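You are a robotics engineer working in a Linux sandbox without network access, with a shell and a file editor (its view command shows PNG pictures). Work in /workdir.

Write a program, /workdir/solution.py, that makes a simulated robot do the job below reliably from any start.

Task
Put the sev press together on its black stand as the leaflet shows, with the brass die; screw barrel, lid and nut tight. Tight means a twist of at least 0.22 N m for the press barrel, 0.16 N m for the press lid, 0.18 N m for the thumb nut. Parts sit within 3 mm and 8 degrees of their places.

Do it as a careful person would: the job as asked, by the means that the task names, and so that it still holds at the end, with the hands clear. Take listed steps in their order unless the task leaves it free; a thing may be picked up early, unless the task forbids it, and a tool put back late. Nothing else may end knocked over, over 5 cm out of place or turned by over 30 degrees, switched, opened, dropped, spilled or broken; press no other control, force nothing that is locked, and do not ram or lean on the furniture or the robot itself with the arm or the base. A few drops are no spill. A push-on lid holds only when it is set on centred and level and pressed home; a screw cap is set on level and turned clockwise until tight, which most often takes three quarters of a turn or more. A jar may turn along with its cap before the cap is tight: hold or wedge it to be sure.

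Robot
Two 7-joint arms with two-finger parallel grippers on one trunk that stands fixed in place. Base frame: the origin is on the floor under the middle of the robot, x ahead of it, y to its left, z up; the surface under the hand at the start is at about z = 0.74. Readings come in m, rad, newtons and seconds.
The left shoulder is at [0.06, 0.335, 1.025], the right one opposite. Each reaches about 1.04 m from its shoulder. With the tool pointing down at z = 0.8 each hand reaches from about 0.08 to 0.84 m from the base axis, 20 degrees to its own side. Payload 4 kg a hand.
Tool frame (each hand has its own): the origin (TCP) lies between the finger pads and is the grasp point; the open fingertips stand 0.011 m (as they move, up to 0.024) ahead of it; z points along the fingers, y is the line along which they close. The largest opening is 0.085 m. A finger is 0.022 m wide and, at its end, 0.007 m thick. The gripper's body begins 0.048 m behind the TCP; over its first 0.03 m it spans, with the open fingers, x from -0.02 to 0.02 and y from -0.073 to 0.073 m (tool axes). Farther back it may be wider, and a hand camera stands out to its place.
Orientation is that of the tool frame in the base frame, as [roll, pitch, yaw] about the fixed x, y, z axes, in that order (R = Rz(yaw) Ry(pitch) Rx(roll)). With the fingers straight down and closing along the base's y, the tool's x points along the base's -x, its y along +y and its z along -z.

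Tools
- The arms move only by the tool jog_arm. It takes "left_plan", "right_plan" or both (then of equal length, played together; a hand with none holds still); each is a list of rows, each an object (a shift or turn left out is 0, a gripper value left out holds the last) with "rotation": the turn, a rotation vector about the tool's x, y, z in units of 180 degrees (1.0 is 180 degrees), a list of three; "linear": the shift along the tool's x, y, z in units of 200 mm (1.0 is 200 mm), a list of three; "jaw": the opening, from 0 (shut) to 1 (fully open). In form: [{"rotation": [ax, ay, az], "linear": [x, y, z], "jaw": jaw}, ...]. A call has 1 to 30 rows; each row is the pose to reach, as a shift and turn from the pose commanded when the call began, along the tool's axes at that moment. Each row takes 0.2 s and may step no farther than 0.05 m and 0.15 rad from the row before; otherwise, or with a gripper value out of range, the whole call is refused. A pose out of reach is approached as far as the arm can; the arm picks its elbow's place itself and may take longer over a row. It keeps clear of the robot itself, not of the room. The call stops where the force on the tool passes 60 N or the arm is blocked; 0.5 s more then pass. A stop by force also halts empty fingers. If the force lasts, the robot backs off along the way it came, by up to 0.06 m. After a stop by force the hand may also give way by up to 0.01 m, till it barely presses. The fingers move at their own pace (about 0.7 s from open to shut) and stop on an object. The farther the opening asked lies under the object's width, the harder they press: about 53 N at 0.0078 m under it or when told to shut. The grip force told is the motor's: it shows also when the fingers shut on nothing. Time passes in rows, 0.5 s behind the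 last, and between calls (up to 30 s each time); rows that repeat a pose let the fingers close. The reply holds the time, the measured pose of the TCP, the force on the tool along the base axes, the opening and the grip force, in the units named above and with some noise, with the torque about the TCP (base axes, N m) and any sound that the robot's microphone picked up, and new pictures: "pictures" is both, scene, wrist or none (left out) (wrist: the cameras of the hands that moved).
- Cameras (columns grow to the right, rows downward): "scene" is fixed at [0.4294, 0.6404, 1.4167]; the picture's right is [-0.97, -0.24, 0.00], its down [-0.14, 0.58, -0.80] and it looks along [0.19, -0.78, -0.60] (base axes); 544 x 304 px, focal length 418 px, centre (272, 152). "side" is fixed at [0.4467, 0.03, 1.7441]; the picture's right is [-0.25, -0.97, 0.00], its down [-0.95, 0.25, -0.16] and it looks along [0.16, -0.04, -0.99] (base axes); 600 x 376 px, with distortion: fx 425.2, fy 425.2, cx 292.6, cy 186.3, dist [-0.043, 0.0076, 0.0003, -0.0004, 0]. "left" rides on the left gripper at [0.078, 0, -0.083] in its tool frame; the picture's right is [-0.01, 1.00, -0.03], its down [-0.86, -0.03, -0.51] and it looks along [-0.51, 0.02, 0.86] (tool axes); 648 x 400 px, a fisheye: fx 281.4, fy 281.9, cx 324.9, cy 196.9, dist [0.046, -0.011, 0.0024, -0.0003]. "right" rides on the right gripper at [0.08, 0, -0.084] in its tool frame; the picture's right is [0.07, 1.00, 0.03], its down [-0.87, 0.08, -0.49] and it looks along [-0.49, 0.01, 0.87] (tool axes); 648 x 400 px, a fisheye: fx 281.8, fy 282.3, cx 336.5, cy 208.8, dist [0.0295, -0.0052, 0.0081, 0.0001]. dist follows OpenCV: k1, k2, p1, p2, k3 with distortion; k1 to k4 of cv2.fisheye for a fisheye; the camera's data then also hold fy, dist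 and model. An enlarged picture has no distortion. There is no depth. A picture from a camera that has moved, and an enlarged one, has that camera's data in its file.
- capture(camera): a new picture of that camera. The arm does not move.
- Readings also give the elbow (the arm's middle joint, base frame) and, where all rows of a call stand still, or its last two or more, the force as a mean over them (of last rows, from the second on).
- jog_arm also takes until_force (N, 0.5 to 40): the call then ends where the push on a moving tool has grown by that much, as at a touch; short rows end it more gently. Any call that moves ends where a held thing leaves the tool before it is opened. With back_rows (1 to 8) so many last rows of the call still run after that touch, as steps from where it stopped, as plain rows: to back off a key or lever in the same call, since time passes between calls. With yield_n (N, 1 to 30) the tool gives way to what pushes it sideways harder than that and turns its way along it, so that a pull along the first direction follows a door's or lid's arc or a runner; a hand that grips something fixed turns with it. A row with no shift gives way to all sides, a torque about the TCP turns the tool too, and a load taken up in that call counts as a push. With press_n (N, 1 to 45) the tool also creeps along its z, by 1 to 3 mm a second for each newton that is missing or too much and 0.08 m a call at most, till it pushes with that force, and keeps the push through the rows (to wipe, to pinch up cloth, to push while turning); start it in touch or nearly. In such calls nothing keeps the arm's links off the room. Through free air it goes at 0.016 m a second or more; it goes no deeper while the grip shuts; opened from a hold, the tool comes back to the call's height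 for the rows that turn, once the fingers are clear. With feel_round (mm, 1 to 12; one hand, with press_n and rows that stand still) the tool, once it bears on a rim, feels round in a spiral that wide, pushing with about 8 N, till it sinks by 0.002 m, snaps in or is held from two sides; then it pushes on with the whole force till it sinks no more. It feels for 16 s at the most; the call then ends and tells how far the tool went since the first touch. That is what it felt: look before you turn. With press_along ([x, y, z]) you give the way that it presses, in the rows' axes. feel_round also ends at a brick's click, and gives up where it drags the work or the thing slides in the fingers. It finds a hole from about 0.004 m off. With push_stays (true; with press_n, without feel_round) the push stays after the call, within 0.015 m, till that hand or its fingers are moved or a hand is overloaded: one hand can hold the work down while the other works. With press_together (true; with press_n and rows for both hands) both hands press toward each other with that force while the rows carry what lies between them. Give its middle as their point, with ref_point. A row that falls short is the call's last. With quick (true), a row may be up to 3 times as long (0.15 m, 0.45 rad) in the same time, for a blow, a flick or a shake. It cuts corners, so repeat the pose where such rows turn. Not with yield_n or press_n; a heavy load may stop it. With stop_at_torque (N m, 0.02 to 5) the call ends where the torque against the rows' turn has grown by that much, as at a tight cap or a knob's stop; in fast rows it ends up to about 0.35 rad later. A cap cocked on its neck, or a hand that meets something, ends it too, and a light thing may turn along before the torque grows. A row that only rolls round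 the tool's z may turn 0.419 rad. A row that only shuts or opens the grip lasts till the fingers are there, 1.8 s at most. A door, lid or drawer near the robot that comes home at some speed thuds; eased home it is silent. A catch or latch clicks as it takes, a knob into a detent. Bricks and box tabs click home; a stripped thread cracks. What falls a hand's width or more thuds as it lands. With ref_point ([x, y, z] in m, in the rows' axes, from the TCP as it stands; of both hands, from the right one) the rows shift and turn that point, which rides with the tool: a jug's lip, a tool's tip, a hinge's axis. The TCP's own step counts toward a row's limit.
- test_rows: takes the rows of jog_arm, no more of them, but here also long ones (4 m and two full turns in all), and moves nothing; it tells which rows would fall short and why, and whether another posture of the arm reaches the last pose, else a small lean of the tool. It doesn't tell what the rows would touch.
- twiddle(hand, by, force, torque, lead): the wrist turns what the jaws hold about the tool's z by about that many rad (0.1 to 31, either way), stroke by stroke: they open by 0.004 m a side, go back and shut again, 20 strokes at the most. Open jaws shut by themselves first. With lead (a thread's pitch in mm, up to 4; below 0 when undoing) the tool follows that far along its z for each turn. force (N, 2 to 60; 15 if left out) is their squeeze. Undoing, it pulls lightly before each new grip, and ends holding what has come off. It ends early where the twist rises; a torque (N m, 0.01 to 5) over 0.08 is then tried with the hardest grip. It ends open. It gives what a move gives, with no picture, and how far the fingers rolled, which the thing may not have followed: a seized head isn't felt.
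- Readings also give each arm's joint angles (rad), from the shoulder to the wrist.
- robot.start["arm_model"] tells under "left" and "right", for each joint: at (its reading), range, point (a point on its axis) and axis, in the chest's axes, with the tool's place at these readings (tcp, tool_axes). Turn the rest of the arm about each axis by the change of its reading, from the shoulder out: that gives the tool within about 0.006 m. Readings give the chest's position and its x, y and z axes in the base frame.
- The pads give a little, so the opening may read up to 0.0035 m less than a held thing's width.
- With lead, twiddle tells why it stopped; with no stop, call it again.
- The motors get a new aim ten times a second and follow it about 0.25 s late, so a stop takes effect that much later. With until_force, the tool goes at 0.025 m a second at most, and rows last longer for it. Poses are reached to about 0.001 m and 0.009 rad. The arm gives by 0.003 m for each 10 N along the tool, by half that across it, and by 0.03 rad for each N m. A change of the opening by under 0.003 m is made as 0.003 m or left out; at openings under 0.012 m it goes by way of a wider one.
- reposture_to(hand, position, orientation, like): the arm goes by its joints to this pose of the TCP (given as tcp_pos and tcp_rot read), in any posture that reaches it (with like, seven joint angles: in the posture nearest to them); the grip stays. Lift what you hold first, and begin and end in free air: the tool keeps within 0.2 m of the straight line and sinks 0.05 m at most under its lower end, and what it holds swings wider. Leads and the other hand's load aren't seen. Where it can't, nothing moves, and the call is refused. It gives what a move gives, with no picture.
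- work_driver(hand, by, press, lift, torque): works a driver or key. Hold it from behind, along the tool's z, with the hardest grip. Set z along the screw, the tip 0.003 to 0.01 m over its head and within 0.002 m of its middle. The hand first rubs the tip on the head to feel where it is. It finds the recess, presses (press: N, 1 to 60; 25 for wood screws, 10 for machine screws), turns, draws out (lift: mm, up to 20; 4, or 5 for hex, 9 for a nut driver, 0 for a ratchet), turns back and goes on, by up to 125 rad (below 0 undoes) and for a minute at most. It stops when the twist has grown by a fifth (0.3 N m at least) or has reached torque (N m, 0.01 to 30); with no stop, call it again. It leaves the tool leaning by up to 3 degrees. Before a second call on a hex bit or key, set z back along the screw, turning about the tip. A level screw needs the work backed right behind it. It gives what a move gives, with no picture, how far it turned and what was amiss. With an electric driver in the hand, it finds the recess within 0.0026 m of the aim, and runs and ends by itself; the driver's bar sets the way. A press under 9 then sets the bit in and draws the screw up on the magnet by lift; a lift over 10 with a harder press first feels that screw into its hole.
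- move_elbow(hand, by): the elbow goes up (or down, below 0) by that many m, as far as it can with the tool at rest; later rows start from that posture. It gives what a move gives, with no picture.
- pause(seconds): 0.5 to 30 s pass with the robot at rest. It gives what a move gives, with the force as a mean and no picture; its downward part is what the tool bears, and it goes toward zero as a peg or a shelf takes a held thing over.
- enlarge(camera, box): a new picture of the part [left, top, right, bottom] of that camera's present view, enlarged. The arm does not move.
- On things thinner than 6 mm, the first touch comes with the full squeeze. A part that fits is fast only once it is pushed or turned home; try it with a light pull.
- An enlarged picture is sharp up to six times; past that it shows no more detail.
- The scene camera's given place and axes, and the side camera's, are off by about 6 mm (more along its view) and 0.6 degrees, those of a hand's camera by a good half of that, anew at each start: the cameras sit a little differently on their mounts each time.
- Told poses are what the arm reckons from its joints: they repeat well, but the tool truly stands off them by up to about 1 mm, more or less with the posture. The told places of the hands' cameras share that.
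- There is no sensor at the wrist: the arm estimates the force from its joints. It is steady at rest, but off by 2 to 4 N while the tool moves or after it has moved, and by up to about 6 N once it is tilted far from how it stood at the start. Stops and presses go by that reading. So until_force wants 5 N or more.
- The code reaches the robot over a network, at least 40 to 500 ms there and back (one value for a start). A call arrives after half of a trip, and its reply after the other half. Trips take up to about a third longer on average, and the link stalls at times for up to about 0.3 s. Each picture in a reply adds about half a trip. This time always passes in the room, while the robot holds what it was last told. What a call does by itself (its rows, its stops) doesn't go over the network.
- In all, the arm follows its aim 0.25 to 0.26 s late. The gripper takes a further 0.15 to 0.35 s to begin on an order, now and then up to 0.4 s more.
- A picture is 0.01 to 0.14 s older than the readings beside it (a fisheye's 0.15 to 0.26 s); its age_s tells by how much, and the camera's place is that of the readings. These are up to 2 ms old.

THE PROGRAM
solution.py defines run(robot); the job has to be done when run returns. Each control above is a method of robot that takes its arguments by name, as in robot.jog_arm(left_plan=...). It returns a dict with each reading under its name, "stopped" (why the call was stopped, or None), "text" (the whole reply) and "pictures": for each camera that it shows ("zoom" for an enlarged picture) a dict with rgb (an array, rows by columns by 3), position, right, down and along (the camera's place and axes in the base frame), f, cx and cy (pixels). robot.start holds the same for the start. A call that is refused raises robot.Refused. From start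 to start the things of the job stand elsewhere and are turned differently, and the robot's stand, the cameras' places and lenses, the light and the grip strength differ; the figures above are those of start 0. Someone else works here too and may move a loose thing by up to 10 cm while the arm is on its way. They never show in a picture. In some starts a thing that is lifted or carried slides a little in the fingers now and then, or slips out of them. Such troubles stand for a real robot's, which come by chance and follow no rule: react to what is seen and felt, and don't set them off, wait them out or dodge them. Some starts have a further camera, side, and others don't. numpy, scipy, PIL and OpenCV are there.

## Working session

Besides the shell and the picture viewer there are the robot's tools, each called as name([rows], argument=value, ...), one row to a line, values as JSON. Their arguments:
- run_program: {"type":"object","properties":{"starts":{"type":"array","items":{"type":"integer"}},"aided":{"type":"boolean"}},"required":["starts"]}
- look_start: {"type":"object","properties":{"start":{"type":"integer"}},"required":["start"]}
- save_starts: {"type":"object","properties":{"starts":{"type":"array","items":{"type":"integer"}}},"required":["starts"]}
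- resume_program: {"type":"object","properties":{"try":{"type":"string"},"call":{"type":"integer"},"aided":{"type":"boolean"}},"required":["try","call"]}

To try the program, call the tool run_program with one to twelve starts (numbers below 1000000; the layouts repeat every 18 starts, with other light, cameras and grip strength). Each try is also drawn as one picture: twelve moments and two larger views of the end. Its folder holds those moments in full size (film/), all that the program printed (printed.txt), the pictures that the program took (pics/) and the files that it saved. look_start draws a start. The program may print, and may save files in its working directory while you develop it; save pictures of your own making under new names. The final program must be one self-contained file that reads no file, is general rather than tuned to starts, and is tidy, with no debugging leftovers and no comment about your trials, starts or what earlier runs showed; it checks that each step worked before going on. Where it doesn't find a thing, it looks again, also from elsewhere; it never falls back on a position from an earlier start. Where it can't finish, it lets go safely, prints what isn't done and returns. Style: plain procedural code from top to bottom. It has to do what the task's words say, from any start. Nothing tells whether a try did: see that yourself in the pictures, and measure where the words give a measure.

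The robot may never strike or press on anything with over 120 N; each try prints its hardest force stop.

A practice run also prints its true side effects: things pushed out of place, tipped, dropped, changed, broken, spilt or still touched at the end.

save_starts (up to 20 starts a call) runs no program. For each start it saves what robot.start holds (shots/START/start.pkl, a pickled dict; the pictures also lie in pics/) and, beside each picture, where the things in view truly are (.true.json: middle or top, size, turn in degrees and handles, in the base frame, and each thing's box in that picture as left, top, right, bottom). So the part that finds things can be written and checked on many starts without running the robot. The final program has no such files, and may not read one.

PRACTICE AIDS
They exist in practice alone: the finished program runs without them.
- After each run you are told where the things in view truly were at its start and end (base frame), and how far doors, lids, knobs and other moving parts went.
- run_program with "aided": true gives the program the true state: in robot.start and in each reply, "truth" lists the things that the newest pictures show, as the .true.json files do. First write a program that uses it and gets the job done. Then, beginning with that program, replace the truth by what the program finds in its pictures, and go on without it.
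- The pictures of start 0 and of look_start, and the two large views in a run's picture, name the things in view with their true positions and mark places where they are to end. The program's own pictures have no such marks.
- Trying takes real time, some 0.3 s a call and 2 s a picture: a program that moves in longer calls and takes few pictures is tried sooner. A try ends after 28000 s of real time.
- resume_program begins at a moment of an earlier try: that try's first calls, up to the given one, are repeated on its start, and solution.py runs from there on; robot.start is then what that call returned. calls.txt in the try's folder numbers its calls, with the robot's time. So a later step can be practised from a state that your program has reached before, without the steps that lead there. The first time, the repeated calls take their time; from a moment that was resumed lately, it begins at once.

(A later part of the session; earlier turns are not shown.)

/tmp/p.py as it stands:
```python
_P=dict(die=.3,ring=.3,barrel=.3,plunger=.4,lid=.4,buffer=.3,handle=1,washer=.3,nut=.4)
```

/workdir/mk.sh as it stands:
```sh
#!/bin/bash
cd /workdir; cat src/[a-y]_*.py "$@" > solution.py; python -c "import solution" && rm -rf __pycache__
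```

run_program(starts=[200,201,202,203,204,205,206,207,208,209])

```text
start 200: the program ran to its end; ended at 1661 s after 816 calls; force stops 0; side effects: none; picture: runs/042_start200/film.png
truly, at the start (base frame, m): fine sev die middle [0.74, -0.181, 0.737], turned 146.0 degrees; sealing ring middle [0.698, 0.182, 0.736], turned -151.0 degrees; press plunger middle [0.551, -0.311, 0.81], turned 2.0 degrees; rubber buffer middle [0.434, -0.136, 0.739], turned 80.0 degrees; press handle middle [0.665, -0.124, 0.741], turned 107.0 degrees; steel washer middle [0.735, -0.295, 0.747], turned -39.0 degrees; press barrel middle [0.801, 0.268, 0.76], turned -5.0 degrees; press lid middle [0.591, -0.117, 0.741], turned -108.0 degrees; thumb nut middle [0.517, -0.001, 0.738], turned 20.0 degrees; star die middle [0.59, 0.172, 0.737], turned -111.0 degrees; washer rest middle [0.735, -0.295, 0.739], turned -39.0 degrees; ribbon die middle [0.582, 0.311, 0.737], turned -53.0 degrees
truly, at the end (base frame, m): fine sev die middle [0.679, 0.03, 0.816], turned 164.0 degrees; sealing ring middle [0.678, 0.03, 0.818], turned -130.0 degrees; press plunger middle [0.678, 0.031, 0.9], turned 84.0 degrees; rubber buffer middle [0.678, 0.03, 0.934], turned 3.0 degrees; press handle middle [0.678, 0.031, 0.956], turned 94.0 degrees; steel washer middle [0.678, 0.031, 0.966], turned -62.0 degrees; press barrel middle [0.678, 0.031, 0.862], turned 38.0 degrees; press lid middle [0.678, 0.031, 0.918], turned 54.0 degrees; thumb nut middle [0.678, 0.031, 0.973], turned -54.0 degrees; ribbon die middle [0.582, 0.311, 0.737], turned -53.0 degrees; wide spacer middle [0.588, 0.388, 0.744], turned -94.0 degrees; star die middle [0.59, 0.172, 0.737], turned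 -111.0 degrees; narrow spacer middle [0.601, 0.49, 0.738], turned -92.0 degrees; narrow spacer middle [0.649, 0.441, 0.738], turned -117.0 degrees; end collar middle [0.549, 0.525, 0.736], turned -115.0 degrees; narrow spacer middle [0.656, 0.507, 0.738], turned -133.0 degrees
a part has slipped out of the fingers; trying again
The press is together, with barrel, lid and nut tight.

start 201: the program ran to its end; ended at 1682 s after 807 calls; force stops 0; side effects: none; picture: runs/042_start201/film.png
truly, at the start (base frame, m): fine sev die middle [0.457, -0.198, 0.744], turned -30.0 degrees; sealing ring middle [0.482, 0.077, 0.743], turned -146.0 degrees; press plunger middle [0.522, -0.288, 0.817], turned 155.0 degrees; rubber buffer middle [0.656, -0.326, 0.746], turned -65.0 degrees; press handle middle [0.656, -0.168, 0.748], turned -90.0 degrees; steel washer middle [0.662, 0.323, 0.754], turned -56.0 degrees; press barrel middle [0.693, 0.169, 0.768], turned 129.0 degrees; press lid middle [0.497, -0.095, 0.748], turned -123.0 degrees; thumb nut middle [0.468, 0.153, 0.745], turned 156.0 degrees; star die middle [0.525, 0.206, 0.744], turned -148.0 degrees; ribbon die middle [0.511, 0.288, 0.744], turned -77.0 degrees; wide spacer middle [0.537, 0.4, 0.751], turned -151.0 degrees; washer rest middle [0.662, 0.323, 0.746], turned -56.0 degrees
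truly, at the end (base frame, m): fine sev die middle [0.668, 0.004, 0.823], turned 59.0 degrees; press plunger middle [0.666, 0.004, 0.907], turned 167.0 degrees; rubber buffer middle [0.667, 0.004, 0.942], turned -56.0 degrees; press handle middle [0.666, 0.004, 0.963], turned -93.0 degrees; steel washer middle [0.666, 0.004, 0.973], turned -120.0 degrees; press barrel middle [0.667, 0.005, 0.869], turned -83.0 degrees; press lid middle [0.667, 0.005, 0.926], turned 96.0 degrees; thumb nut middle [0.666, 0.004, 0.98], turned -24.0 degrees; ribbon die middle [0.511, 0.288, 0.744], turned -77.0 degrees; star die middle [0.525, 0.206, 0.744], turned -148.0 degrees; wide spacer middle [0.537, 0.4, 0.751], turned -151.0 degrees; washer rest middle [0.662, 0.323, 0.746], turned -56.0 degrees; narrow spacer middle [0.634, 0.417, 0.745], turned -81.0 degrees; end collar middle [0.552, 0.489, 0.743], turned -82.0 degrees; narrow spacer middle [0.641, 0.47, 0.745], turned -97.0 degrees; knurled nut middle [0.747, 0.382, 0.744], turned -58.0 degrees
a part has slipped out of the fingers; trying again
The press is together, with barrel, lid and nut tight.

start 202: the program ran to its end; ended at 1410 s after 720 calls; force stops 0; side effects: none; picture: runs/042_start202/film.png
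truly, at the start (base frame, m): fine sev die middle [0.36, 0.159, 0.739], turned 157.0 degrees; sealing ring middle [0.5, 0.04, 0.738], turned 4.0 degrees; press plunger middle [0.428, -0.09, 0.812], turned 168.0 degrees; rubber buffer middle [0.593, -0.166, 0.741], turned 14.0 degrees; press handle middle [0.759, -0.185, 0.743], turned -43.0 degrees; steel washer middle [0.609, -0.035, 0.749], turned 91.0 degrees; press barrel middle [0.53, 0.198, 0.762], turned -138.0 degrees; press lid middle [0.438, 0.088, 0.743], turned 165.0 degrees; thumb nut middle [0.712, 0.222, 0.74], turned 59.0 degrees; star die middle [0.571, 0.312, 0.739], turned -104.0 degrees; ribbon die middle [0.515, 0.425, 0.739], turned -139.0 degrees; narrow spacer middle [0.639, 0.453, 0.74], turned -134.0 degrees; wide spacer middle [0.557, 0.528, 0.746], turned -104.0 degrees; end collar middle [0.513, 0.573, 0.738], turned -81.0 degrees; narrow spacer middle [0.621, 0.562, 0.74], turned -47.0 degrees; wide spacer middle [0.588, 0.622, 0.746], turned -82.0 degrees
truly, at the end (base frame, m): fine sev die middle [0.628, 0.097, 0.818], turned 135.0 degrees; sealing ring middle [0.628, 0.096, 0.82], turned 15.0 degrees; press plunger middle [0.628, 0.096, 0.902], turned 168.0 degrees; rubber buffer middle [0.628, 0.097, 0.936], turned 69.0 degrees; press handle middle [0.628, 0.096, 0.958], turned 89.0 degrees; steel washer middle [0.628, 0.096, 0.968], turned 119.0 degrees; press barrel middle [0.628, 0.096, 0.864], turned -12.0 degrees; press lid middle [0.628, 0.096, 0.92], turned -27.0 degrees; thumb nut middle [0.628, 0.096, 0.975], turned -81.0 degrees; ribbon die middle [0.515, 0.425, 0.739], turned -139.0 degrees; star die middle [0.571, 0.312, 0.739], turned -104.0 degrees; wide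 spacer middle [0.557, 0.528, 0.746], turned -104.0 degrees; narrow spacer middle [0.639, 0.453, 0.74], turned -134.0 degrees; end collar middle [0.513, 0.573, 0.738], turned -81.0 degrees; washer rest middle [0.606, -0.031, 0.741], turned -102.0 degrees; narrow spacer middle [0.621, 0.562, 0.74], turned -47.0 degrees
a part has slipped out of the fingers; trying again
The press is together, with barrel, lid and nut tight.

start 203: the program ran to its end; ended at 1662 s after 896 calls; force stops 0; side effects: none; picture: runs/042_start203/film.png
truly, at the start (base frame, m): fine sev die middle [0.535, -0.074, 0.74], turned -6.0 degrees; sealing ring middle [0.588, -0.157, 0.739], turned -49.0 degrees; press plunger middle [0.622, -0.305, 0.813], turned -59.0 degrees; rubber buffer middle [0.738, 0.12, 0.742], turned -45.0 degrees; press handle middle [0.707, -0.269, 0.744], turned -58.0 degrees; steel washer middle [0.728, 0.197, 0.75], turned -68.0 degrees; press barrel middle [0.636, 0.11, 0.767], turned 116.0 degrees; press lid middle [0.55, -0.256, 0.744], turned -163.0 degrees; thumb nut middle [0.551, 0.077, 0.741], turned 59.0 degrees; star die middle [0.566, 0.193, 0.74], turned -38.0 degrees; ribbon die middle [0.55, 0.293, 0.74], turned -112.0 degrees
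truly, at the end (base frame, m): fine sev die middle [0.694, -0.009, 0.819], turned 6.0 degrees; sealing ring middle [0.694, -0.009, 0.821], turned 16.0 degrees; press plunger middle [0.693, -0.009, 0.903], turned 171.0 degrees; rubber buffer middle [0.693, -0.009, 0.937], turned -19.0 degrees; press handle middle [0.693, -0.009, 0.959], turned 91.0 degrees; steel washer middle [0.693, -0.009, 0.969], turned -119.0 degrees; press barrel middle [0.694, -0.008, 0.865], turned 7.0 degrees; press lid middle [0.694, -0.008, 0.921], turned 1.0 degrees; thumb nut middle [0.693, -0.009, 0.976], turned -71.0 degrees; ribbon die middle [0.55, 0.293, 0.74], turned -112.0 degrees; wide spacer middle [0.535, 0.406, 0.747], turned -102.0 degrees; star die middle [0.566, 0.193, 0.74], turned -38.0 degrees; end collar middle [0.634, 0.419, 0.739], turned -88.0 degrees; narrow spacer middle [0.679, 0.381, 0.741], turned -32.0 degrees; washer rest middle [0.731, 0.197, 0.742], turned -67.0 degrees; narrow spacer middle [0.679, 0.463, 0.741], turned -102.0 degrees
the barrel is no longer where it was; trying again
row 1 steps farther than a row can; nothing moved; trying again
the plunger is no longer where it was; trying again
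the plunger is no longer where it was; trying again
The press is together, with barrel, lid and nut tight.

start 204: the program ran to its end; ended at 1522 s after 765 calls; force stops 0; side effects: none; picture: runs/042_start204/film.png
truly, at the start (base frame, m): fine sev die middle [0.737, 0.245, 0.74], turned -48.0 degrees; sealing ring middle [0.534, -0.135, 0.738], turned 152.0 degrees; press plunger middle [0.738, -0.172, 0.812], turned -11.0 degrees; rubber buffer middle [0.53, -0.032, 0.741], turned -2.0 degrees; press handle middle [0.67, -0.068, 0.743], turned 22.0 degrees; steel washer middle [0.774, -0.053, 0.749], turned -72.0 degrees; press barrel middle [0.68, 0.398, 0.763], turned 22.0 degrees; press lid middle [0.553, 0.09, 0.743], turned 66.0 degrees; thumb nut middle [0.681, -0.19, 0.74], turned 142.0 degrees; ribbon die middle [0.541, 0.318, 0.74], turned -62.0 degrees; star die middle [0.623, 0.242, 0.74], turned -52.0 degrees; wide spacer middle [0.599, 0.487, 0.746], turned -126.0 degrees; end collar middle [0.554, 0.521, 0.738], turned -102.0 degrees; narrow spacer middle [0.66, 0.485, 0.74], turned -89.0 degrees
truly, at the end (base frame, m): fine sev die middle [0.702, 0.055, 0.819], turned -64.0 degrees; sealing ring middle [0.702, 0.055, 0.82], turned -140.0 degrees; press plunger middle [0.701, 0.055, 0.902], turned -95.0 degrees; rubber buffer middle [0.702, 0.055, 0.937], turned 36.0 degrees; press handle middle [0.701, 0.055, 0.958], turned -86.0 degrees; steel washer middle [0.701, 0.055, 0.968], turned -74.0 degrees; press barrel middle [0.702, 0.055, 0.865], turned -105.0 degrees; press lid middle [0.702, 0.055, 0.921], turned -108.0 degrees; thumb nut middle [0.701, 0.055, 0.975], turned 135.0 degrees; ribbon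 die middle [0.541, 0.318, 0.74], turned -62.0 degrees; wide spacer middle [0.599, 0.487, 0.746], turned -126.0 degrees; star die middle [0.623, 0.242, 0.74], turned -52.0 degrees; end collar middle [0.554, 0.521, 0.738], turned -102.0 degrees; narrow spacer middle [0.66, 0.485, 0.74], turned -89.0 degrees; narrow spacer middle [0.626, 0.551, 0.74], turned -77.0 degrees; end collar middle [0.546, 0.642, 0.738], turned -80.0 degrees
The press is together, with barrel, lid and nut tight.

start 205: the program ran to its end; ended at 4264 s after 2436 calls; force stops 0; side effects: sp buffer on the floor; picture: runs/042_start205/film.png
truly, at the start (base frame, m): fine sev die middle [0.558, -0.214, 0.747], turned -175.0 degrees; sealing ring middle [0.399, 0.075, 0.746], turned 171.0 degrees; press plunger middle [0.465, -0.066, 0.82], turned 119.0 degrees; rubber buffer middle [0.486, 0.05, 0.749], turned 119.0 degrees; press handle middle [0.55, 0.144, 0.751], turned -177.0 degrees; steel washer middle [0.559, -0.313, 0.757], turned -76.0 degrees; press barrel middle [0.775, 0.294, 0.77], turned -69.0 degrees; press lid middle [0.696, 0.11, 0.751], turned 148.0 degrees; thumb nut middle [0.695, -0.18, 0.748], turned 121.0 degrees; star die middle [0.558, 0.258, 0.747], turned -82.0 degrees; ribbon die middle [0.505, 0.318, 0.747], turned -57.0 degrees; wide spacer middle [0.527, 0.397, 0.754], turned -96.0 degrees; narrow spacer middle [0.574, 0.427, 0.748], turned -42.0 degrees; knurled nut middle [0.705, 0.372, 0.747], turned -113.0 degrees; washer rest middle [0.555, -0.315, 0.749], turned -60.0 degrees; narrow spacer middle [0.62, 0.456, 0.748], turned -138.0 degrees
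truly, at the end (base frame, m): 
a part has slipped out of the fingers; trying again
there is no place to lay the buffer down; trying again
what the fingers had gripped is stuck; trying again
what the fingers had gripped is stuck; trying again
what the fingers had gripped is stuck; trying again
what the fingers had gripped is stuck; trying again
what the fingers had gripped is stuck; trying again
what the fingers had gripped is stuck; trying again
what the fingers had gripped is stuck; trying again
what the fingers had gripped is stuck; trying again
what the fingers had gripped is stuck; trying again
what the fingers had gripped is stuck; trying again
what the fingers had gripped is stuck; trying again
Not done: buffer, handle, washer, nut (the buffer is nowhere to be seen).

start 206: the program ran to its end; ended at 1698 s after 848 calls; force stops 0; side effects: none; picture: runs/042_start206/film.png
truly, at the start (base frame, m): fine sev die middle [0.704, -0.218, 0.755], turned 145.0 degrees; sealing ring middle [0.611, -0.258, 0.753], turned 158.0 degrees; press plunger middle [0.604, -0.348, 0.827], turned -134.0 degrees; rubber buffer middle [0.491, 0.071, 0.756], turned -123.0 degrees; press handle middle [0.753, -0.158, 0.758], turned -68.0 degrees; steel washer middle [0.623, -0.121, 0.764], turned 78.0 degrees; press barrel middle [0.75, 0.338, 0.778], turned -148.0 degrees; press lid middle [0.571, 0.02, 0.758], turned 81.0 degrees; thumb nut middle [0.633, 0.108, 0.755], turned -171.0 degrees; washer rest middle [0.626, -0.122, 0.756], turned -90.0 degrees; ribbon die middle [0.565, 0.283, 0.755], turned -94.0 degrees; star die middle [0.645, 0.169, 0.755], turned -28.0 degrees; wide spacer middle [0.634, 0.374, 0.761], turned -75.0 degrees
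truly, at the end (base frame, m): fine sev die middle [0.743, 0.012, 0.834], turned 162.0 degrees; sealing ring middle [0.743, 0.011, 0.835], turned -169.0 degrees; press plunger middle [0.743, 0.012, 0.917], turned 172.0 degrees; rubber buffer middle [0.743, 0.012, 0.952], turned -158.0 degrees; press handle middle [0.743, 0.012, 0.973], turned -87.0 degrees; steel washer middle [0.742, 0.012, 0.983], turned 98.0 degrees; press barrel middle [0.743, 0.012, 0.88], turned -54.0 degrees; press lid middle [0.743, 0.012, 0.936], turned -60.0 degrees; thumb nut middle [0.743, 0.012, 0.99], turned -44.0 degrees; ribbon die middle [0.565, 0.283, 0.755], turned -94.0 degrees; wide spacer middle [0.634, 0.374, 0.761], turned -75.0 degrees; end collar middle [0.59, 0.481, 0.753], turned -131.0 degrees; washer rest middle [0.626, -0.122, 0.756], turned -90.0 degrees; star die middle [0.645, 0.169, 0.755], turned -28.0 degrees; narrow spacer middle [0.699, 0.384, 0.755], turned -49.0 degrees; end collar middle [0.581, 0.546, 0.753], turned -92.0 degrees
The press is together, with barrel, lid and nut tight.

start 207: the program ran to its end; ended at 2003 s after 969 calls; force stops 0; side effects: none; picture: runs/042_start207/film.png
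truly, at the start (base frame, m): fine sev die middle [0.535, 0.027, 0.741], turned -29.0 degrees; sealing ring middle [0.551, 0.105, 0.739], turned -134.0 degrees; press plunger middle [0.531, -0.229, 0.813], turned -27.0 degrees; rubber buffer middle [0.604, -0.125, 0.742], turned -72.0 degrees; press handle middle [0.698, -0.271, 0.744], turned 147.0 degrees; steel washer middle [0.487, -0.363, 0.75], turned 140.0 degrees; press barrel middle [0.749, 0.254, 0.764], turned 66.0 degrees; press lid middle [0.782, 0.118, 0.744], turned 161.0 degrees; thumb nut middle [0.627, 0.18, 0.741], turned 124.0 degrees; washer rest middle [0.491, -0.363, 0.742], turned -61.0 degrees; star die middle [0.557, 0.255, 0.741], turned -87.0 degrees; ribbon die middle [0.615, 0.343, 0.741], turned -106.0 degrees
truly, at the end (base frame, m): fine sev die middle [0.676, 0.056, 0.82], turned -35.0 degrees; sealing ring middle [0.676, 0.056, 0.821], turned -126.0 degrees; press plunger middle [0.676, 0.056, 0.903], turned -14.0 degrees; rubber buffer middle [0.676, 0.056, 0.938], turned -85.0 degrees; press handle middle [0.677, 0.056, 0.959], turned -94.0 degrees; steel washer middle [0.677, 0.056, 0.969], turned -60.0 degrees; press barrel middle [0.676, 0.056, 0.865], turned 53.0 degrees; press lid middle [0.676, 0.056, 0.922], turned -10.0 degrees; thumb nut middle [0.677, 0.056, 0.976], turned -13.0 degrees; washer rest middle [0.491, -0.363, 0.742], turned -61.0 degrees; wide spacer middle [0.55, 0.462, 0.747], turned -138.0 degrees; star die middle [0.557, 0.255, 0.741], turned -87.0 degrees; ribbon die middle [0.615, 0.343, 0.741], turned -106.0 degrees; narrow spacer middle [0.652, 0.443, 0.741], turned -103.0 degrees; end collar middle [0.559, 0.569, 0.739], turned -138.0 degrees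; narrow spacer middle [0.62, 0.553, 0.741], turned -37.0 degrees
the barrel would not go on; trying again
row 1 steps farther than a row can; nothing moved; trying again
the fingers missed the washer; trying again
The press is together, with barrel, lid and nut tight.

start 208: the program ran to its end; ended at 1556 s after 806 calls; force stops 0; side effects: none; picture: runs/042_start208/film.png
truly, at the start (base frame, m): fine sev die middle [0.702, 0.356, 0.75], turned 172.0 degrees; sealing ring middle [0.618, 0.11, 0.748], turned -4.0 degrees; press plunger middle [0.557, -0.208, 0.822], turned 21.0 degrees; rubber buffer middle [0.56, -0.055, 0.751], turned 133.0 degrees; press handle middle [0.496, 0.177, 0.753], turned 47.0 degrees; steel washer middle [0.75, 0.209, 0.759], turned 75.0 degrees; press barrel middle [0.748, -0.086, 0.773], turned -56.0 degrees; press lid middle [0.632, -0.051, 0.753], turned 119.0 degrees; thumb nut middle [0.502, -0.133, 0.75], turned 150.0 degrees; ribbon die middle [0.591, 0.296, 0.75], turned -63.0 degrees; star die middle [0.627, 0.212, 0.75], turned -148.0 degrees; wide spacer middle [0.581, 0.483, 0.756], turned -144.0 degrees; washer rest middle [0.753, 0.206, 0.751], turned -83.0 degrees; narrow spacer middle [0.656, 0.5, 0.75], turned -61.0 degrees; narrow spacer middle [0.716, 0.446, 0.75], turned -43.0 degrees; knurled nut middle [0.771, 0.409, 0.75], turned -93.0 degrees
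truly, at the end (base frame, m): fine sev die middle [0.701, 0.058, 0.829], turned 144.0 degrees; sealing ring middle [0.701, 0.058, 0.83], turned 23.0 degrees; press plunger middle [0.7, 0.058, 0.912], turned -13.0 degrees; rubber buffer middle [0.701, 0.058, 0.947], turned 156.0 degrees; press handle middle [0.7, 0.058, 0.968], turned -93.0 degrees; steel washer middle [0.7, 0.058, 0.978], turned 49.0 degrees; press barrel middle [0.701, 0.059, 0.874], turned -76.0 degrees; press lid middle [0.701, 0.059, 0.931], turned -69.0 degrees; thumb nut middle [0.7, 0.058, 0.985], turned -60.0 degrees; ribbon die middle [0.591, 0.296, 0.75], turned -63.0 degrees; wide spacer middle [0.581, 0.483, 0.756], turned -144.0 degrees; star die middle [0.627, 0.212, 0.75], turned -148.0 degrees; narrow spacer middle [0.656, 0.5, 0.75], turned -61.0 degrees; end collar middle [0.582, 0.578, 0.748], turned -102.0 degrees; narrow spacer middle [0.716, 0.446, 0.75], turned -43.0 degrees; end collar middle [0.64, 0.577, 0.748], turned -110.0 degrees
a part has slipped out of the fingers; trying again
The press is together, with barrel, lid and nut tight.

start 209: the program ran to its end; ended at 1637 s after 749 calls; force stops 0; side effects: none; picture: runs/042_start209/film.png
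truly, at the start (base frame, m): fine sev die middle [0.532, 0.142, 0.745], turned 167.0 degrees; sealing ring middle [0.507, -0.026, 0.743], turned -33.0 degrees; press plunger middle [0.73, -0.269, 0.817], turned 140.0 degrees; rubber buffer middle [0.63, -0.136, 0.746], turned -38.0 degrees; press handle middle [0.716, -0.13, 0.748], turned 79.0 degrees; steel washer middle [0.752, 0.417, 0.754], turned 71.0 degrees; press barrel middle [0.664, 0.285, 0.768], turned -75.0 degrees; press lid middle [0.538, -0.267, 0.748], turned -68.0 degrees; thumb nut middle [0.796, 0.232, 0.745], turned -20.0 degrees; star die middle [0.568, 0.259, 0.745], turned -136.0 degrees
truly, at the end (base frame, m): fine sev die middle [0.687, 0.096, 0.824], turned -169.0 degrees; sealing ring middle [0.686, 0.096, 0.825], turned -2.0 degrees; press plunger middle [0.687, 0.095, 0.907], turned -95.0 degrees; rubber buffer middle [0.687, 0.095, 0.942], turned -18.0 degrees; press handle middle [0.687, 0.095, 0.963], turned 96.0 degrees; steel washer middle [0.687, 0.095, 0.973], turned 65.0 degrees; press barrel middle [0.687, 0.095, 0.869], turned -79.0 degrees; press lid middle [0.687, 0.095, 0.926], turned -175.0 degrees; thumb nut middle [0.687, 0.095, 0.98], turned 169.0 degrees; ribbon die middle [0.525, 0.424, 0.745], turned -95.0 degrees; wide spacer middle [0.565, 0.518, 0.751], turned -99.0 degrees; end collar middle [0.481, 0.548, 0.743], turned -65.0 degrees; star die middle [0.568, 0.259, 0.745], turned -136.0 degrees; narrow spacer middle [0.64, 0.453, 0.745], turned -88.0 degrees; narrow spacer middle [0.637, 0.555, 0.745], turned -89.0 degrees; knurled nut middle [0.687, 0.482, 0.745], turned -71.0 degrees
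The press is together, with barrel, lid and nut tight.
```

View /workdir/runs/042_start205/film.png

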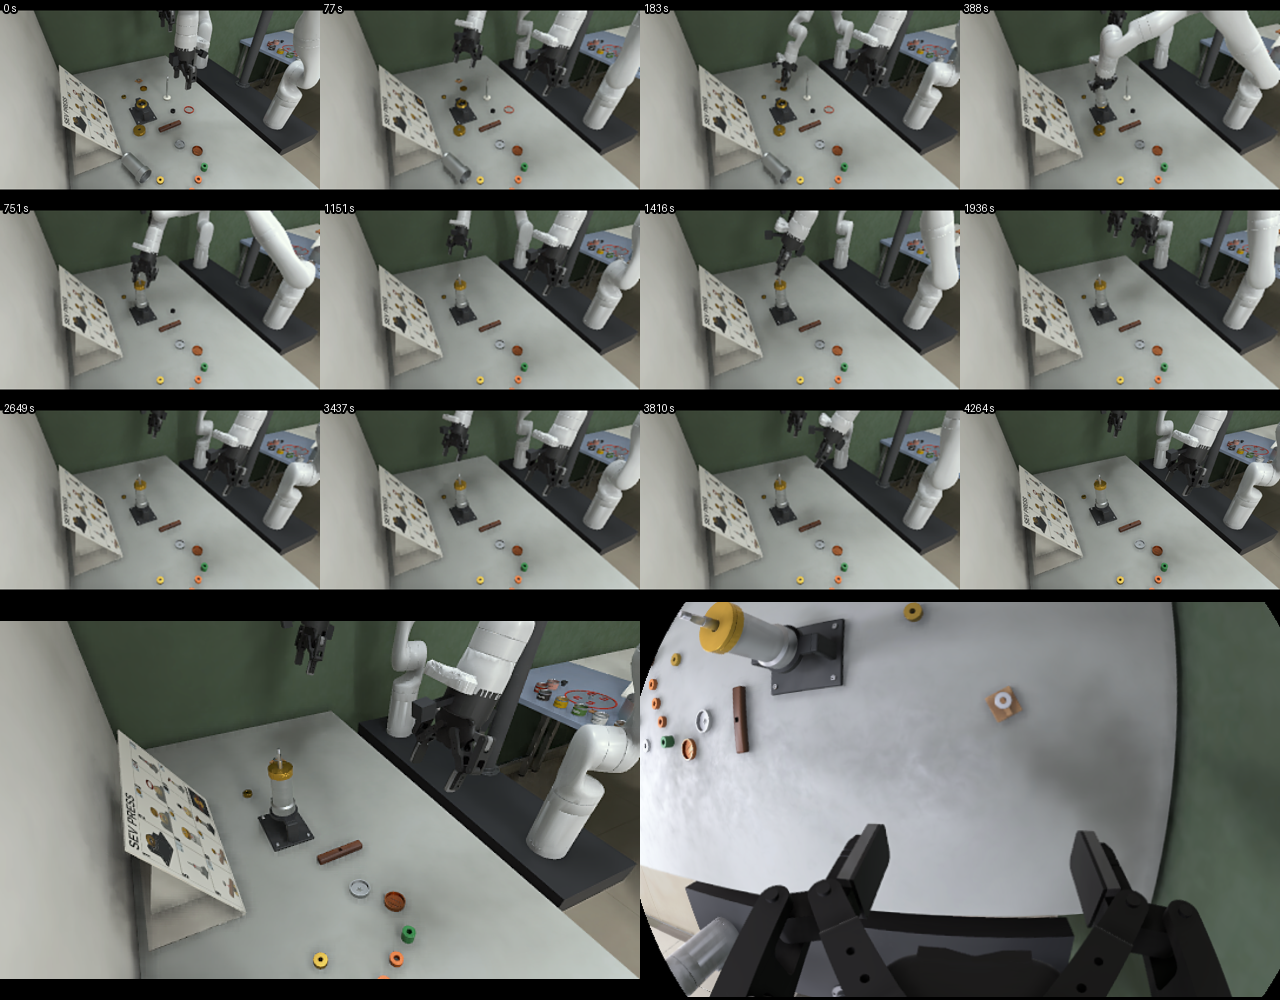

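```bash
cd /workdir; cp solution.py /tmp/solution_042.py; cp -r src /tmp/src_042; ls runs/042_start205 runs/042_start205/film; ls runs/042_start205/pics | wc -l;  ls runs/042_start205/pics | head -5; head -c 1200 runs/042_start205/calls.txt; echo; grep -n -i "refus\|farther" runs/042_start20[37]/calls.txt | cut -c1-300
```

```text
runs/042_start205:
calls.txt
film
film.png
pics
printed.txt
solution.py

runs/042_start205/film:
00_0s.png
01_77s.png
02_183s.png
03_388s.png
04_751s.png
05_1151s.png
06_1416s.png
07_1936s.png
08_2649s.png
09_3437s.png
10_3810s.png
11_4264s.png
1588
000_left.json
000_left.png
000_right.json
000_right.png
000_scene.json
1 7.9 s reposture_to
2 16.7 s reposture_to
3 18.6 s jog_arm
4 21.1 s jog_arm
5 23.8 s jog_arm
6 26.8 s jog_arm
7 29.6 s enlarge
8 29.8 s enlarge
9 32.1 s jog_arm
10 33.4 s reposture_to
11 35.2 s jog_arm
12 37.8 s move_elbow
13 39.6 s jog_arm
14 41.6 s jog_arm
15 41.6 s enlarge
16 43.3 s jog_arm
17 44.4 s move_elbow
18 46.8 s jog_arm
19 48.0 s move_elbow
20 48.1 s enlarge
21 50.5 s jog_arm
22 50.6 s enlarge
23 52.5 s jog_arm
24 52.6 s enlarge
25 54.3 s jog_arm
26 55.9 s jog_arm
27 56.0 s enlarge
28 57.8 s jog_arm
29 59.4 s jog_arm
30 59.5 s enlarge
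31 65.2 s jog_arm
32 68.2 s jog_arm
33 70.5 s jog_arm
34 70.5 s enlarge
35 73.0 s jog_arm
36 74.6 s jog_arm
37 74.7 s enlarge
38 77.2 s jog_arm
39 77.3 s enlarge
40 79.2 s jog_arm
41 79.3 s enlarge
42 81.0 s jog_arm
43 82.5 s jog_arm
44 82.6 s enlarge
45 84.6 s jog_arm
46 86.2 s jog_arm
47 86.2 s enlarge
48 92.4 s jog_arm
49 94.2 s jog_arm
50 96.7 s jog_arm
51 98.7 s jog_arm
52 101.1 s jog_arm
53 133.7 s jog_arm
54 140.5 s reposture_to
55 142.1 s jog_arm
56 144.1 s jog_arm
57 146.6 s jog_arm
58 149.2 s jog_arm
59 152.1 s jog_arm
60 173.0 s jog_arm
61 173.1 s test_rows
62 175.2 s jog_arm
63 175.2 s enlarge
64 175.4 s test_rows
65 177.9 s j
```

```bash
cd /workdir && awk '$2>800 && $2<1420 {printf "%s:%d%s ", $1,$2,substr($4,1,1)}' runs/042_start205/calls.txt | cut -c1-2600; echo; ls runs/042_start205/pics | grep png | awk -F_ '$1>100 && $1<260' | tr '\n' ' ' | sed 's/.png//g' | cut -c1-1800; cat runs/042_start205/pics/150_zoom.json | head -c 600
```

```text
402:801m 403:801e 404:802j 405:803j 406:804j 407:805j 408:807j 409:808j 410:808e 411:809t 412:812j 413:813j 414:817r 415:818j 416:822j 417:826r 418:826t 419:830j 420:830e 421:830t 422:832j 423:832e 424:836j 425:839j 426:842j 427:844j 428:846j 429:850j 430:850t 431:853j 432:855j 433:856m 434:856e 435:856t 436:858j 437:860j 438:860e 439:862t 440:865j 441:865e 442:865t 443:868j 444:868e 445:872j 446:872t 447:875j 448:876m 449:876e 450:876t 451:879j 452:880m 453:880e 454:886j 455:886t 456:890j 457:890e 458:890t 459:892j 460:892e 461:897j 462:897t 463:901j 464:902e 465:902t 466:904j 467:904e 468:910t 469:912j 470:913m 471:915j 472:919m 473:921j 474:921e 475:921t 476:923j 477:925j 478:926e 479:930t 480:933j 481:933e 482:933t 483:935j 484:935e 485:938t 486:940j 487:940e 488:941t 489:943j 490:943e 491:945t 492:947j 493:947e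 494:948t 495:950j 496:950e 497:952t 498:954j 499:954e 500:954t 501:956j 502:957e 503:962j 504:962t 505:965j 506:966e 507:966t 508:967j 509:968e 510:972j 511:975j 512:978j 513:980j 514:983j 515:986j 516:986t 517:988j 518:989e 519:989t 520:991j 521:991e 522:996j 523:996t 524:1000j 525:1000e 526:1001t 527:1003j 528:1003e 529:1008j 530:1008t 531:1012j 532:1012e 533:1012t 534:1015j 535:1015e 536:1020j 537:1021t 538:1024j 539:1024e 540:1024t 541:1027j 542:1027e 543:1032j 544:1032t 545:1036j 546:1036e 547:1036t 548:1038j 549:1038e 550:1047j 551:1047t 552:1050j 553:1050e 554:1050t 555:1053j 556:1053e 557:1058j 558:1058t 559:1060j 560:1062j 561:1064j 562:1064e 563:1065t 564:1067j 565:1069j 566:1069e 567:1073t 568:1076j 569:1076e 570:1076t 571:1078j 572:1078e 573:1080t 574:1083j 575:1083e 576:1083t 577:1085j 578:1085e 579:1087t 580:1089j 581:1090e 582:1090t 583:1092j 584:1092e 585:1093t 586:1093t 587:1096j 588:1098j 589:1100j 590:1104j 591:1106j 592:1110j 593:1111j 594:1113r 595:1115j 596:1119j 597:1123r 598:1123t 599:1127j 600:1129m 601:1130e 602:1130t 603:1132j 604:1132e 605:1135j 606:1137j 607:1140j 608:1142j 609:1144j 610:1148j 611:1148t 612:1150j 613:1152j 614:1154m 615:1154e 616:1154t 617:1156j 618:1158j 619:1158e 620:1160t 621:1163j 622:1165j 623:1165e 624:1165t 625:1167j 626:1169j 627:1169e 628:1173j 629:1173t 630:1176j 631:1176e 632:1176t 633:1178j 634:1178e 635:1183j 636:1184t 637:1187j 638:1187e 639:1187t 640:1190j 641:1190e 642:1195j 643:1195t 644:1197j 645:1199j 646:1200m 647:1202j 648:1203e 649:1203t 650:1205j 651:1207j 652:1207e 653:1209t 654:1211j 655:1214j 656:1214e 657:1214t 658:1217j 659:1217e 660:1224j 661:1231r 662:1231t 663:1234j 664:1234e 665:1234t 666:1237j 667:1237e 668:1243j 669:1243t 670:1245j 671:1246m 672:1249j 673:1251m 67

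111_zoom 115_zoom 117_left 117_right 118_left 118_right 119_left 119_right 121_left 121_right 127_zoom 131_zoom 136_zoom 141_zoom 144_zoom 145_zoom 147_zoom 159_zoom 162_zoom 165_left 165_right 166_left 166_right 167_left 167_right 168_left 168_right 173_zoom 176_zoom 190_zoom 194_zoom 198_zoom 201_zoom 212_zoom 216_zoom 219_zoom cat: runs/042_start205/pics/150_zoom.json: No such file or directory
```

```bash
cd /workdir && cat > tools/pics.py <<'EOF'
import sys,glob,os,cv2,numpy as np
run,cols,size=sys.argv[1],int(sys.argv[2]),int(sys.argv[3])
F=sorted(glob.glob(f'/workdir/runs/{run}/pics/*.png'),key=lambda f:(int(os.path.basename(f).split('_')[0]),f))
I=[]
for a in sys.argv[4:]:
    kind='zoom'
    if ':' in a: a,kind=a.split(':')
    lo,hi=(list(map(int,a.split('-')))*2)[:2]
    for f in F:
        b=os.path.basename(f)
        if lo<=int(b.split('_')[0])<=hi and kind in b:
            im=cv2.resize((cv2.imread(f)**.7*5.3).clip(0,255).astype('u1'),(size,size),interpolation=cv2.INTER_AREA); cv2.putText(im,b[:-4],(2,12),0,.4,(0,255,255),1); I.append(im)
while len(I)%cols: I.append(I[0]*0)
cv2.imwrite('/tmp/o.png',np.vstack([np.hstack(I[i:i+cols]) for i in range(0,len(I),cols)]))
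EOF
python tools/pics.py 042_start205 9 135 380-610
```

```text
(no output)
```

View /tmp/o.png

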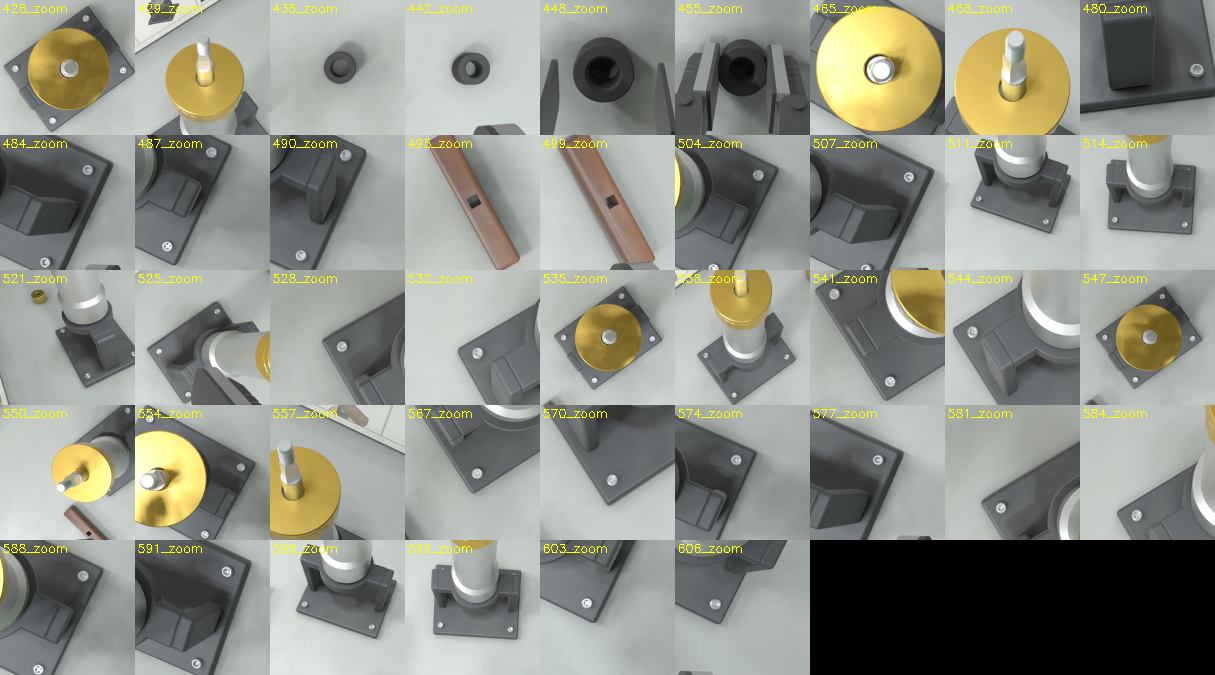

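```bash
cd /workdir && python tools/pics.py 042_start205 8 150 607-630 680-720 ; awk '$1>=404 && $1<=414' runs/042_start205/calls.txt | tr '\n' ';'; cat runs/042_start205/pics/455_zoom.json | tr -d ' \n' | head -c 400
```

```text
404 802.5 s jog_arm;405 803.5 s jog_arm;406 804.5 s jog_arm;407 805.5 s jog_arm;408 807.3 s jog_arm;409 808.7 s jog_arm;410 808.8 s enlarge;411 809.1 s test_rows;412 812.0 s jog_arm;413 813.4 s jog_arm;414 817.7 s reposture_to;{"position":[0.5227,0.0828,0.8711],"right":[0.6801,-0.7322,-0.0368],"down":[-0.7087,-0.6696,0.2222],"along":[-0.1873,-0.125,-0.9743],"f":1330.6,"cx":297.6,"cy":144.9,"age_s":0.233}
```

View /tmp/o.png

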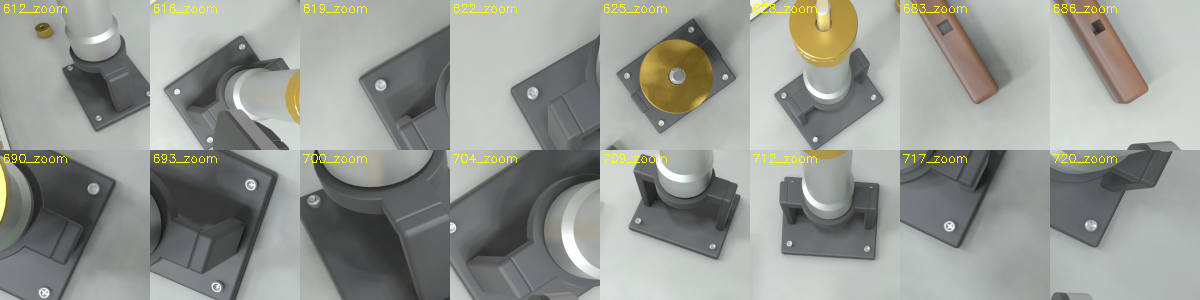

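```bash
cd /workdir && python tools/pics.py 042_start207 8 150 135-420; awk '$2>250 && $2<720 {printf "%s:%d%s ", $1,$2,substr($4,1,1)}' runs/042_start207/calls.txt | cut -c1-2400; ls runs/042_start207/film
```

```text
103:250j 104:272j 105:272t 106:274j 107:274e 108:275t 109:278j 110:278e 111:279t 112:279t 113:283j 114:284e 115:285j 116:286j 117:288j 118:289j 119:291j 120:292j 121:293e 122:293t 123:296j 124:296e 125:297e 126:298j 127:298e 128:300j 129:302j 130:303j 131:304j 132:306j 133:308j 134:309j 135:310t 136:312j 137:312e 138:313t 139:315j 140:315e 141:321j 142:323j 143:326j 144:328j 145:331j 146:355j 147:355t 148:358j 149:359e 150:359t 151:362j 152:362e 153:363t 154:363t 155:366j 156:368j 157:370j 158:370e 159:372j 160:373j 161:374j 162:375j 163:377j 164:379j 165:380e 166:380t 167:387j 168:389j 169:389e 170:391j 171:391e 172:393j 173:394j 174:396j 175:397j 176:398j 177:400j 178:401j 179:402j 180:404j 181:405j 182:406j 183:408j 184:409j 185:410j 186:412j 187:413j 188:414j 189:416j 190:417j 191:418j 192:419j 193:420j 194:421j 195:423j 196:424j 197:425j 198:427j 199:428j 200:429j 201:431j 202:431t 203:433j 204:433e 205:435j 206:435e 207:437j 208:438j 209:440j 210:441j 211:443j 212:444j 213:445j 214:446j 215:447j 216:448j 217:450j 218:451j 219:452j 220:454j 221:456j 222:457j 223:458j 224:459j 225:460j 226:462j 227:463j 228:464j 229:466j 230:467j 231:468j 232:470j 233:471j 234:472j 235:474j 236:475j 237:476j 238:477j 239:478t 240:478t 241:479t 242:483j 243:486j 244:487j 245:489j 246:490j 247:492j 248:496r 249:497j 250:502j 251:505r 252:506t 253:510j 254:510e 255:510t 256:513j 257:513e 258:518j 259:520j 260:523j 261:526j 262:528j 263:556j 264:557t 265:559j 266:561m 267:561e 268:561t 269:564j 270:565m 271:566e 272:567t 273:568t 274:568t 275:571j 276:571e 277:572t 278:574j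 279:574e 280:579j 281:581m 282:583j 283:584j 284:585e 285:586j 286:588j 287:590j 288:590e 289:591t 290:598j 291:599e 292:600j 293:601e 294:603j 295:605j 296:607j 297:608j 298:608t 299:610j 300:613j 301:613e 302:613t 303:615j 304:616e 305:621j 306:628r 307:632j 308:634m 309:634e 310:635j 311:637j 312:638j 313:639j 314:641j 315:643j 316:645j 317:647j 318:648r 319:649j 320:651j 321:662r 322:663t 323:667j 324:669m 325:669e 326:669t 327:671j 328:672e 329:677j 330:681j 331:682e 332:683j 333:685j 334:688j 335:690j 336:694j 337:695j 338:699j 339:701j 340:705j 341:706j 342:710j 343:712j 344:716j 345:718j 
00_0s.png
01_54s.png
02_91s.png
03_208s.png
04_302s.png
05_488s.png
06_700s.png
07_1011s.png
08_1188s.png
09_1461s.png
10_1710s.png
11_2003s.png
```

View /tmp/o.png

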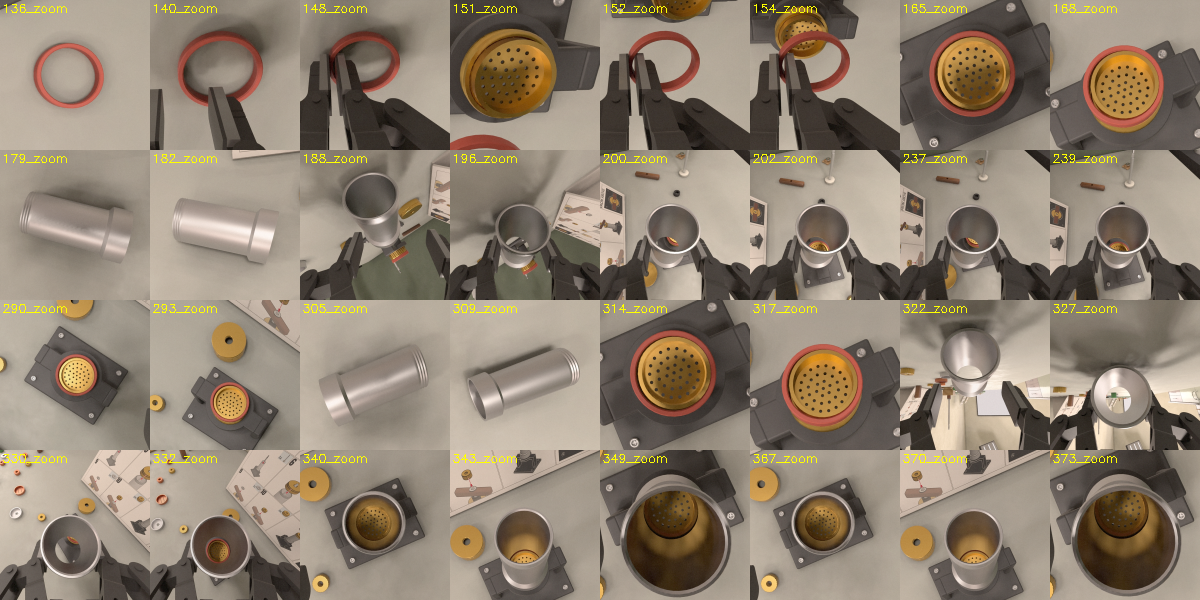

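```bash
cd /workdir && echo "_UNTIL='lid'" > /tmp/p.py && ./mk.sh exp/log.py /tmp/p.py && python tools/pics.py 042_start203 8 150 170-480
```

```text
(no output)
```

View /tmp/o.png

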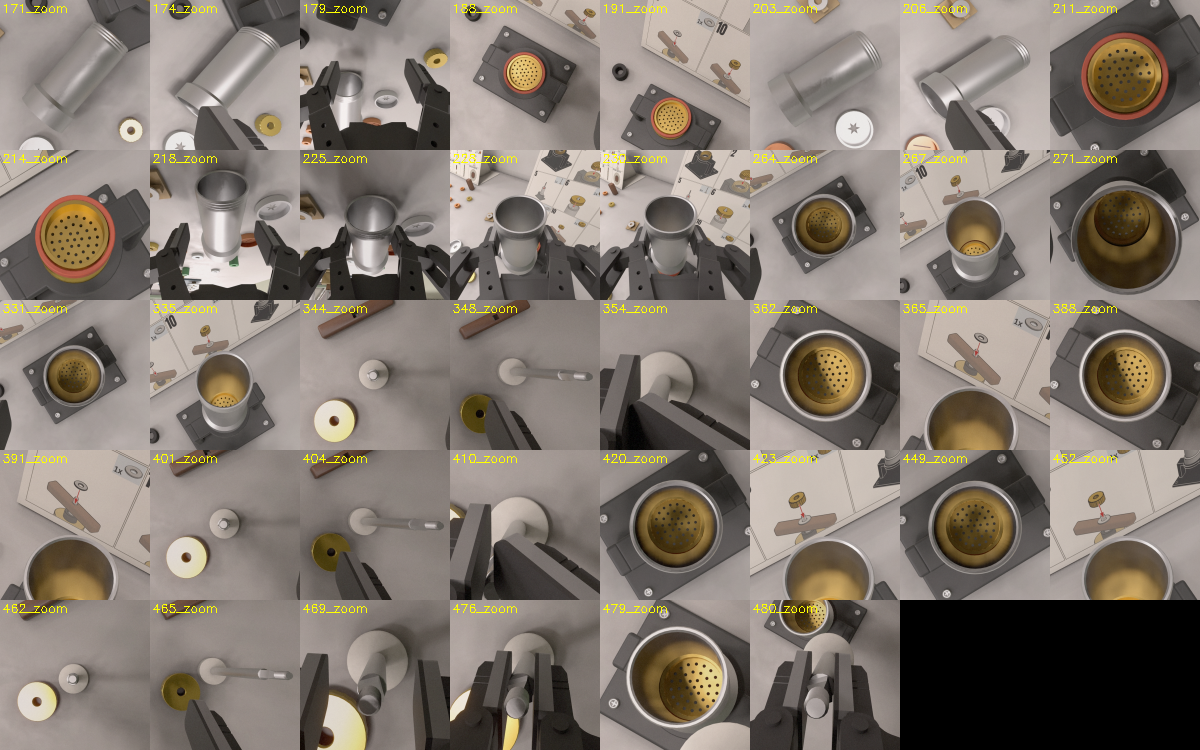

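run_program(starts=[203,207], aided=true)

```text
start 203: the program ran to its end; ended at 774 s after 401 calls; force stops 0; side effects: none; picture: runs/043_start203/film.png
truly, at the start (base frame, m): fine sev die middle [0.535, -0.074, 0.74], turned -6.0 degrees; sealing ring middle [0.588, -0.157, 0.739], turned -49.0 degrees; press plunger middle [0.622, -0.305, 0.813], turned -59.0 degrees; rubber buffer middle [0.738, 0.12, 0.742], turned -45.0 degrees; press handle middle [0.707, -0.269, 0.744], turned -58.0 degrees; steel washer middle [0.728, 0.197, 0.75], turned -68.0 degrees; press barrel middle [0.636, 0.11, 0.767], turned 116.0 degrees; press lid middle [0.55, -0.256, 0.744], turned -163.0 degrees; thumb nut middle [0.551, 0.077, 0.741], turned 59.0 degrees; star die middle [0.566, 0.193, 0.74], turned -38.0 degrees; ribbon die middle [0.55, 0.293, 0.74], turned -112.0 degrees
truly, at the end (base frame, m): fine sev die middle [0.694, -0.008, 0.819], turned 1.0 degrees; sealing ring middle [0.694, -0.009, 0.821], turned 17.0 degrees; press plunger middle [0.694, -0.009, 0.903], turned 19.0 degrees; rubber buffer middle [0.738, 0.12, 0.742], turned -45.0 degrees; press handle middle [0.707, -0.269, 0.744], turned -58.0 degrees; steel washer middle [0.728, 0.197, 0.75], turned -68.0 degrees; press barrel middle [0.694, -0.008, 0.865], turned -77.0 degrees; press lid middle [0.55, -0.256, 0.744], turned -163.0 degrees; thumb nut middle [0.551, 0.077, 0.741], turned 59.0 degrees; ribbon die middle [0.55, 0.293, 0.74], turned -112.0 degrees; wide spacer middle [0.535, 0.406, 0.747], turned -102.0 degrees; star die middle [0.566, 0.193, 0.74], turned -38.0 degrees; end collar middle [0.634, 0.419, 0.739], turned -88.0 degrees; narrow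 spacer middle [0.679, 0.381, 0.741], turned -32.0 degrees; washer rest middle [0.731, 0.197, 0.742], turned -67.0 degrees; narrow spacer middle [0.679, 0.463, 0.741], turned -102.0 degrees
the plunger is no longer where it was; trying again
the plunger is no longer where it was; trying again
Not done: lid, buffer, handle, washer, nut (dev end).

start 207: the program ran to its end; ended at 973 s after 461 calls; force stops 0; side effects: none; picture: runs/043_start207/film.png
truly, at the start (base frame, m): fine sev die middle [0.535, 0.027, 0.741], turned -29.0 degrees; sealing ring middle [0.551, 0.105, 0.739], turned -134.0 degrees; press plunger middle [0.531, -0.229, 0.813], turned -27.0 degrees; rubber buffer middle [0.604, -0.125, 0.742], turned -72.0 degrees; press handle middle [0.698, -0.271, 0.744], turned 147.0 degrees; steel washer middle [0.487, -0.363, 0.75], turned 140.0 degrees; press barrel middle [0.749, 0.254, 0.764], turned 66.0 degrees; press lid middle [0.782, 0.118, 0.744], turned 161.0 degrees; thumb nut middle [0.627, 0.18, 0.741], turned 124.0 degrees; washer rest middle [0.491, -0.363, 0.742], turned -61.0 degrees; star die middle [0.557, 0.255, 0.741], turned -87.0 degrees; ribbon die middle [0.615, 0.343, 0.741], turned -106.0 degrees
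truly, at the end (base frame, m): fine sev die middle [0.676, 0.056, 0.82], turned -35.0 degrees; sealing ring middle [0.676, 0.055, 0.821], turned -121.0 degrees; press plunger middle [0.675, 0.056, 0.903], turned -50.0 degrees; rubber buffer middle [0.604, -0.125, 0.742], turned -72.0 degrees; press handle middle [0.698, -0.271, 0.744], turned 147.0 degrees; steel washer middle [0.487, -0.363, 0.75], turned 140.0 degrees; press barrel middle [0.676, 0.056, 0.865], turned 70.0 degrees; press lid middle [0.782, 0.118, 0.744], turned 161.0 degrees; thumb nut middle [0.627, 0.18, 0.741], turned 124.0 degrees; washer rest middle [0.491, -0.363, 0.742], turned -61.0 degrees; star die middle [0.557, 0.255, 0.741], turned -87.0 degrees; wide spacer middle [0.55, 0.462, 0.747], turned -138.0 degrees; ribbon die middle [0.615, 0.343, 0.741], turned -106.0 degrees; narrow spacer middle [0.652, 0.443, 0.741], turned -103.0 degrees; end collar middle [0.559, 0.569, 0.739], turned -138.0 degrees; narrow spacer middle [0.62, 0.553, 0.741], turned -37.0 degrees
the barrel would not go on; trying again
a part has slipped out of the fingers; trying again
Not done: lid, buffer, handle, washer, nut (dev end).
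```

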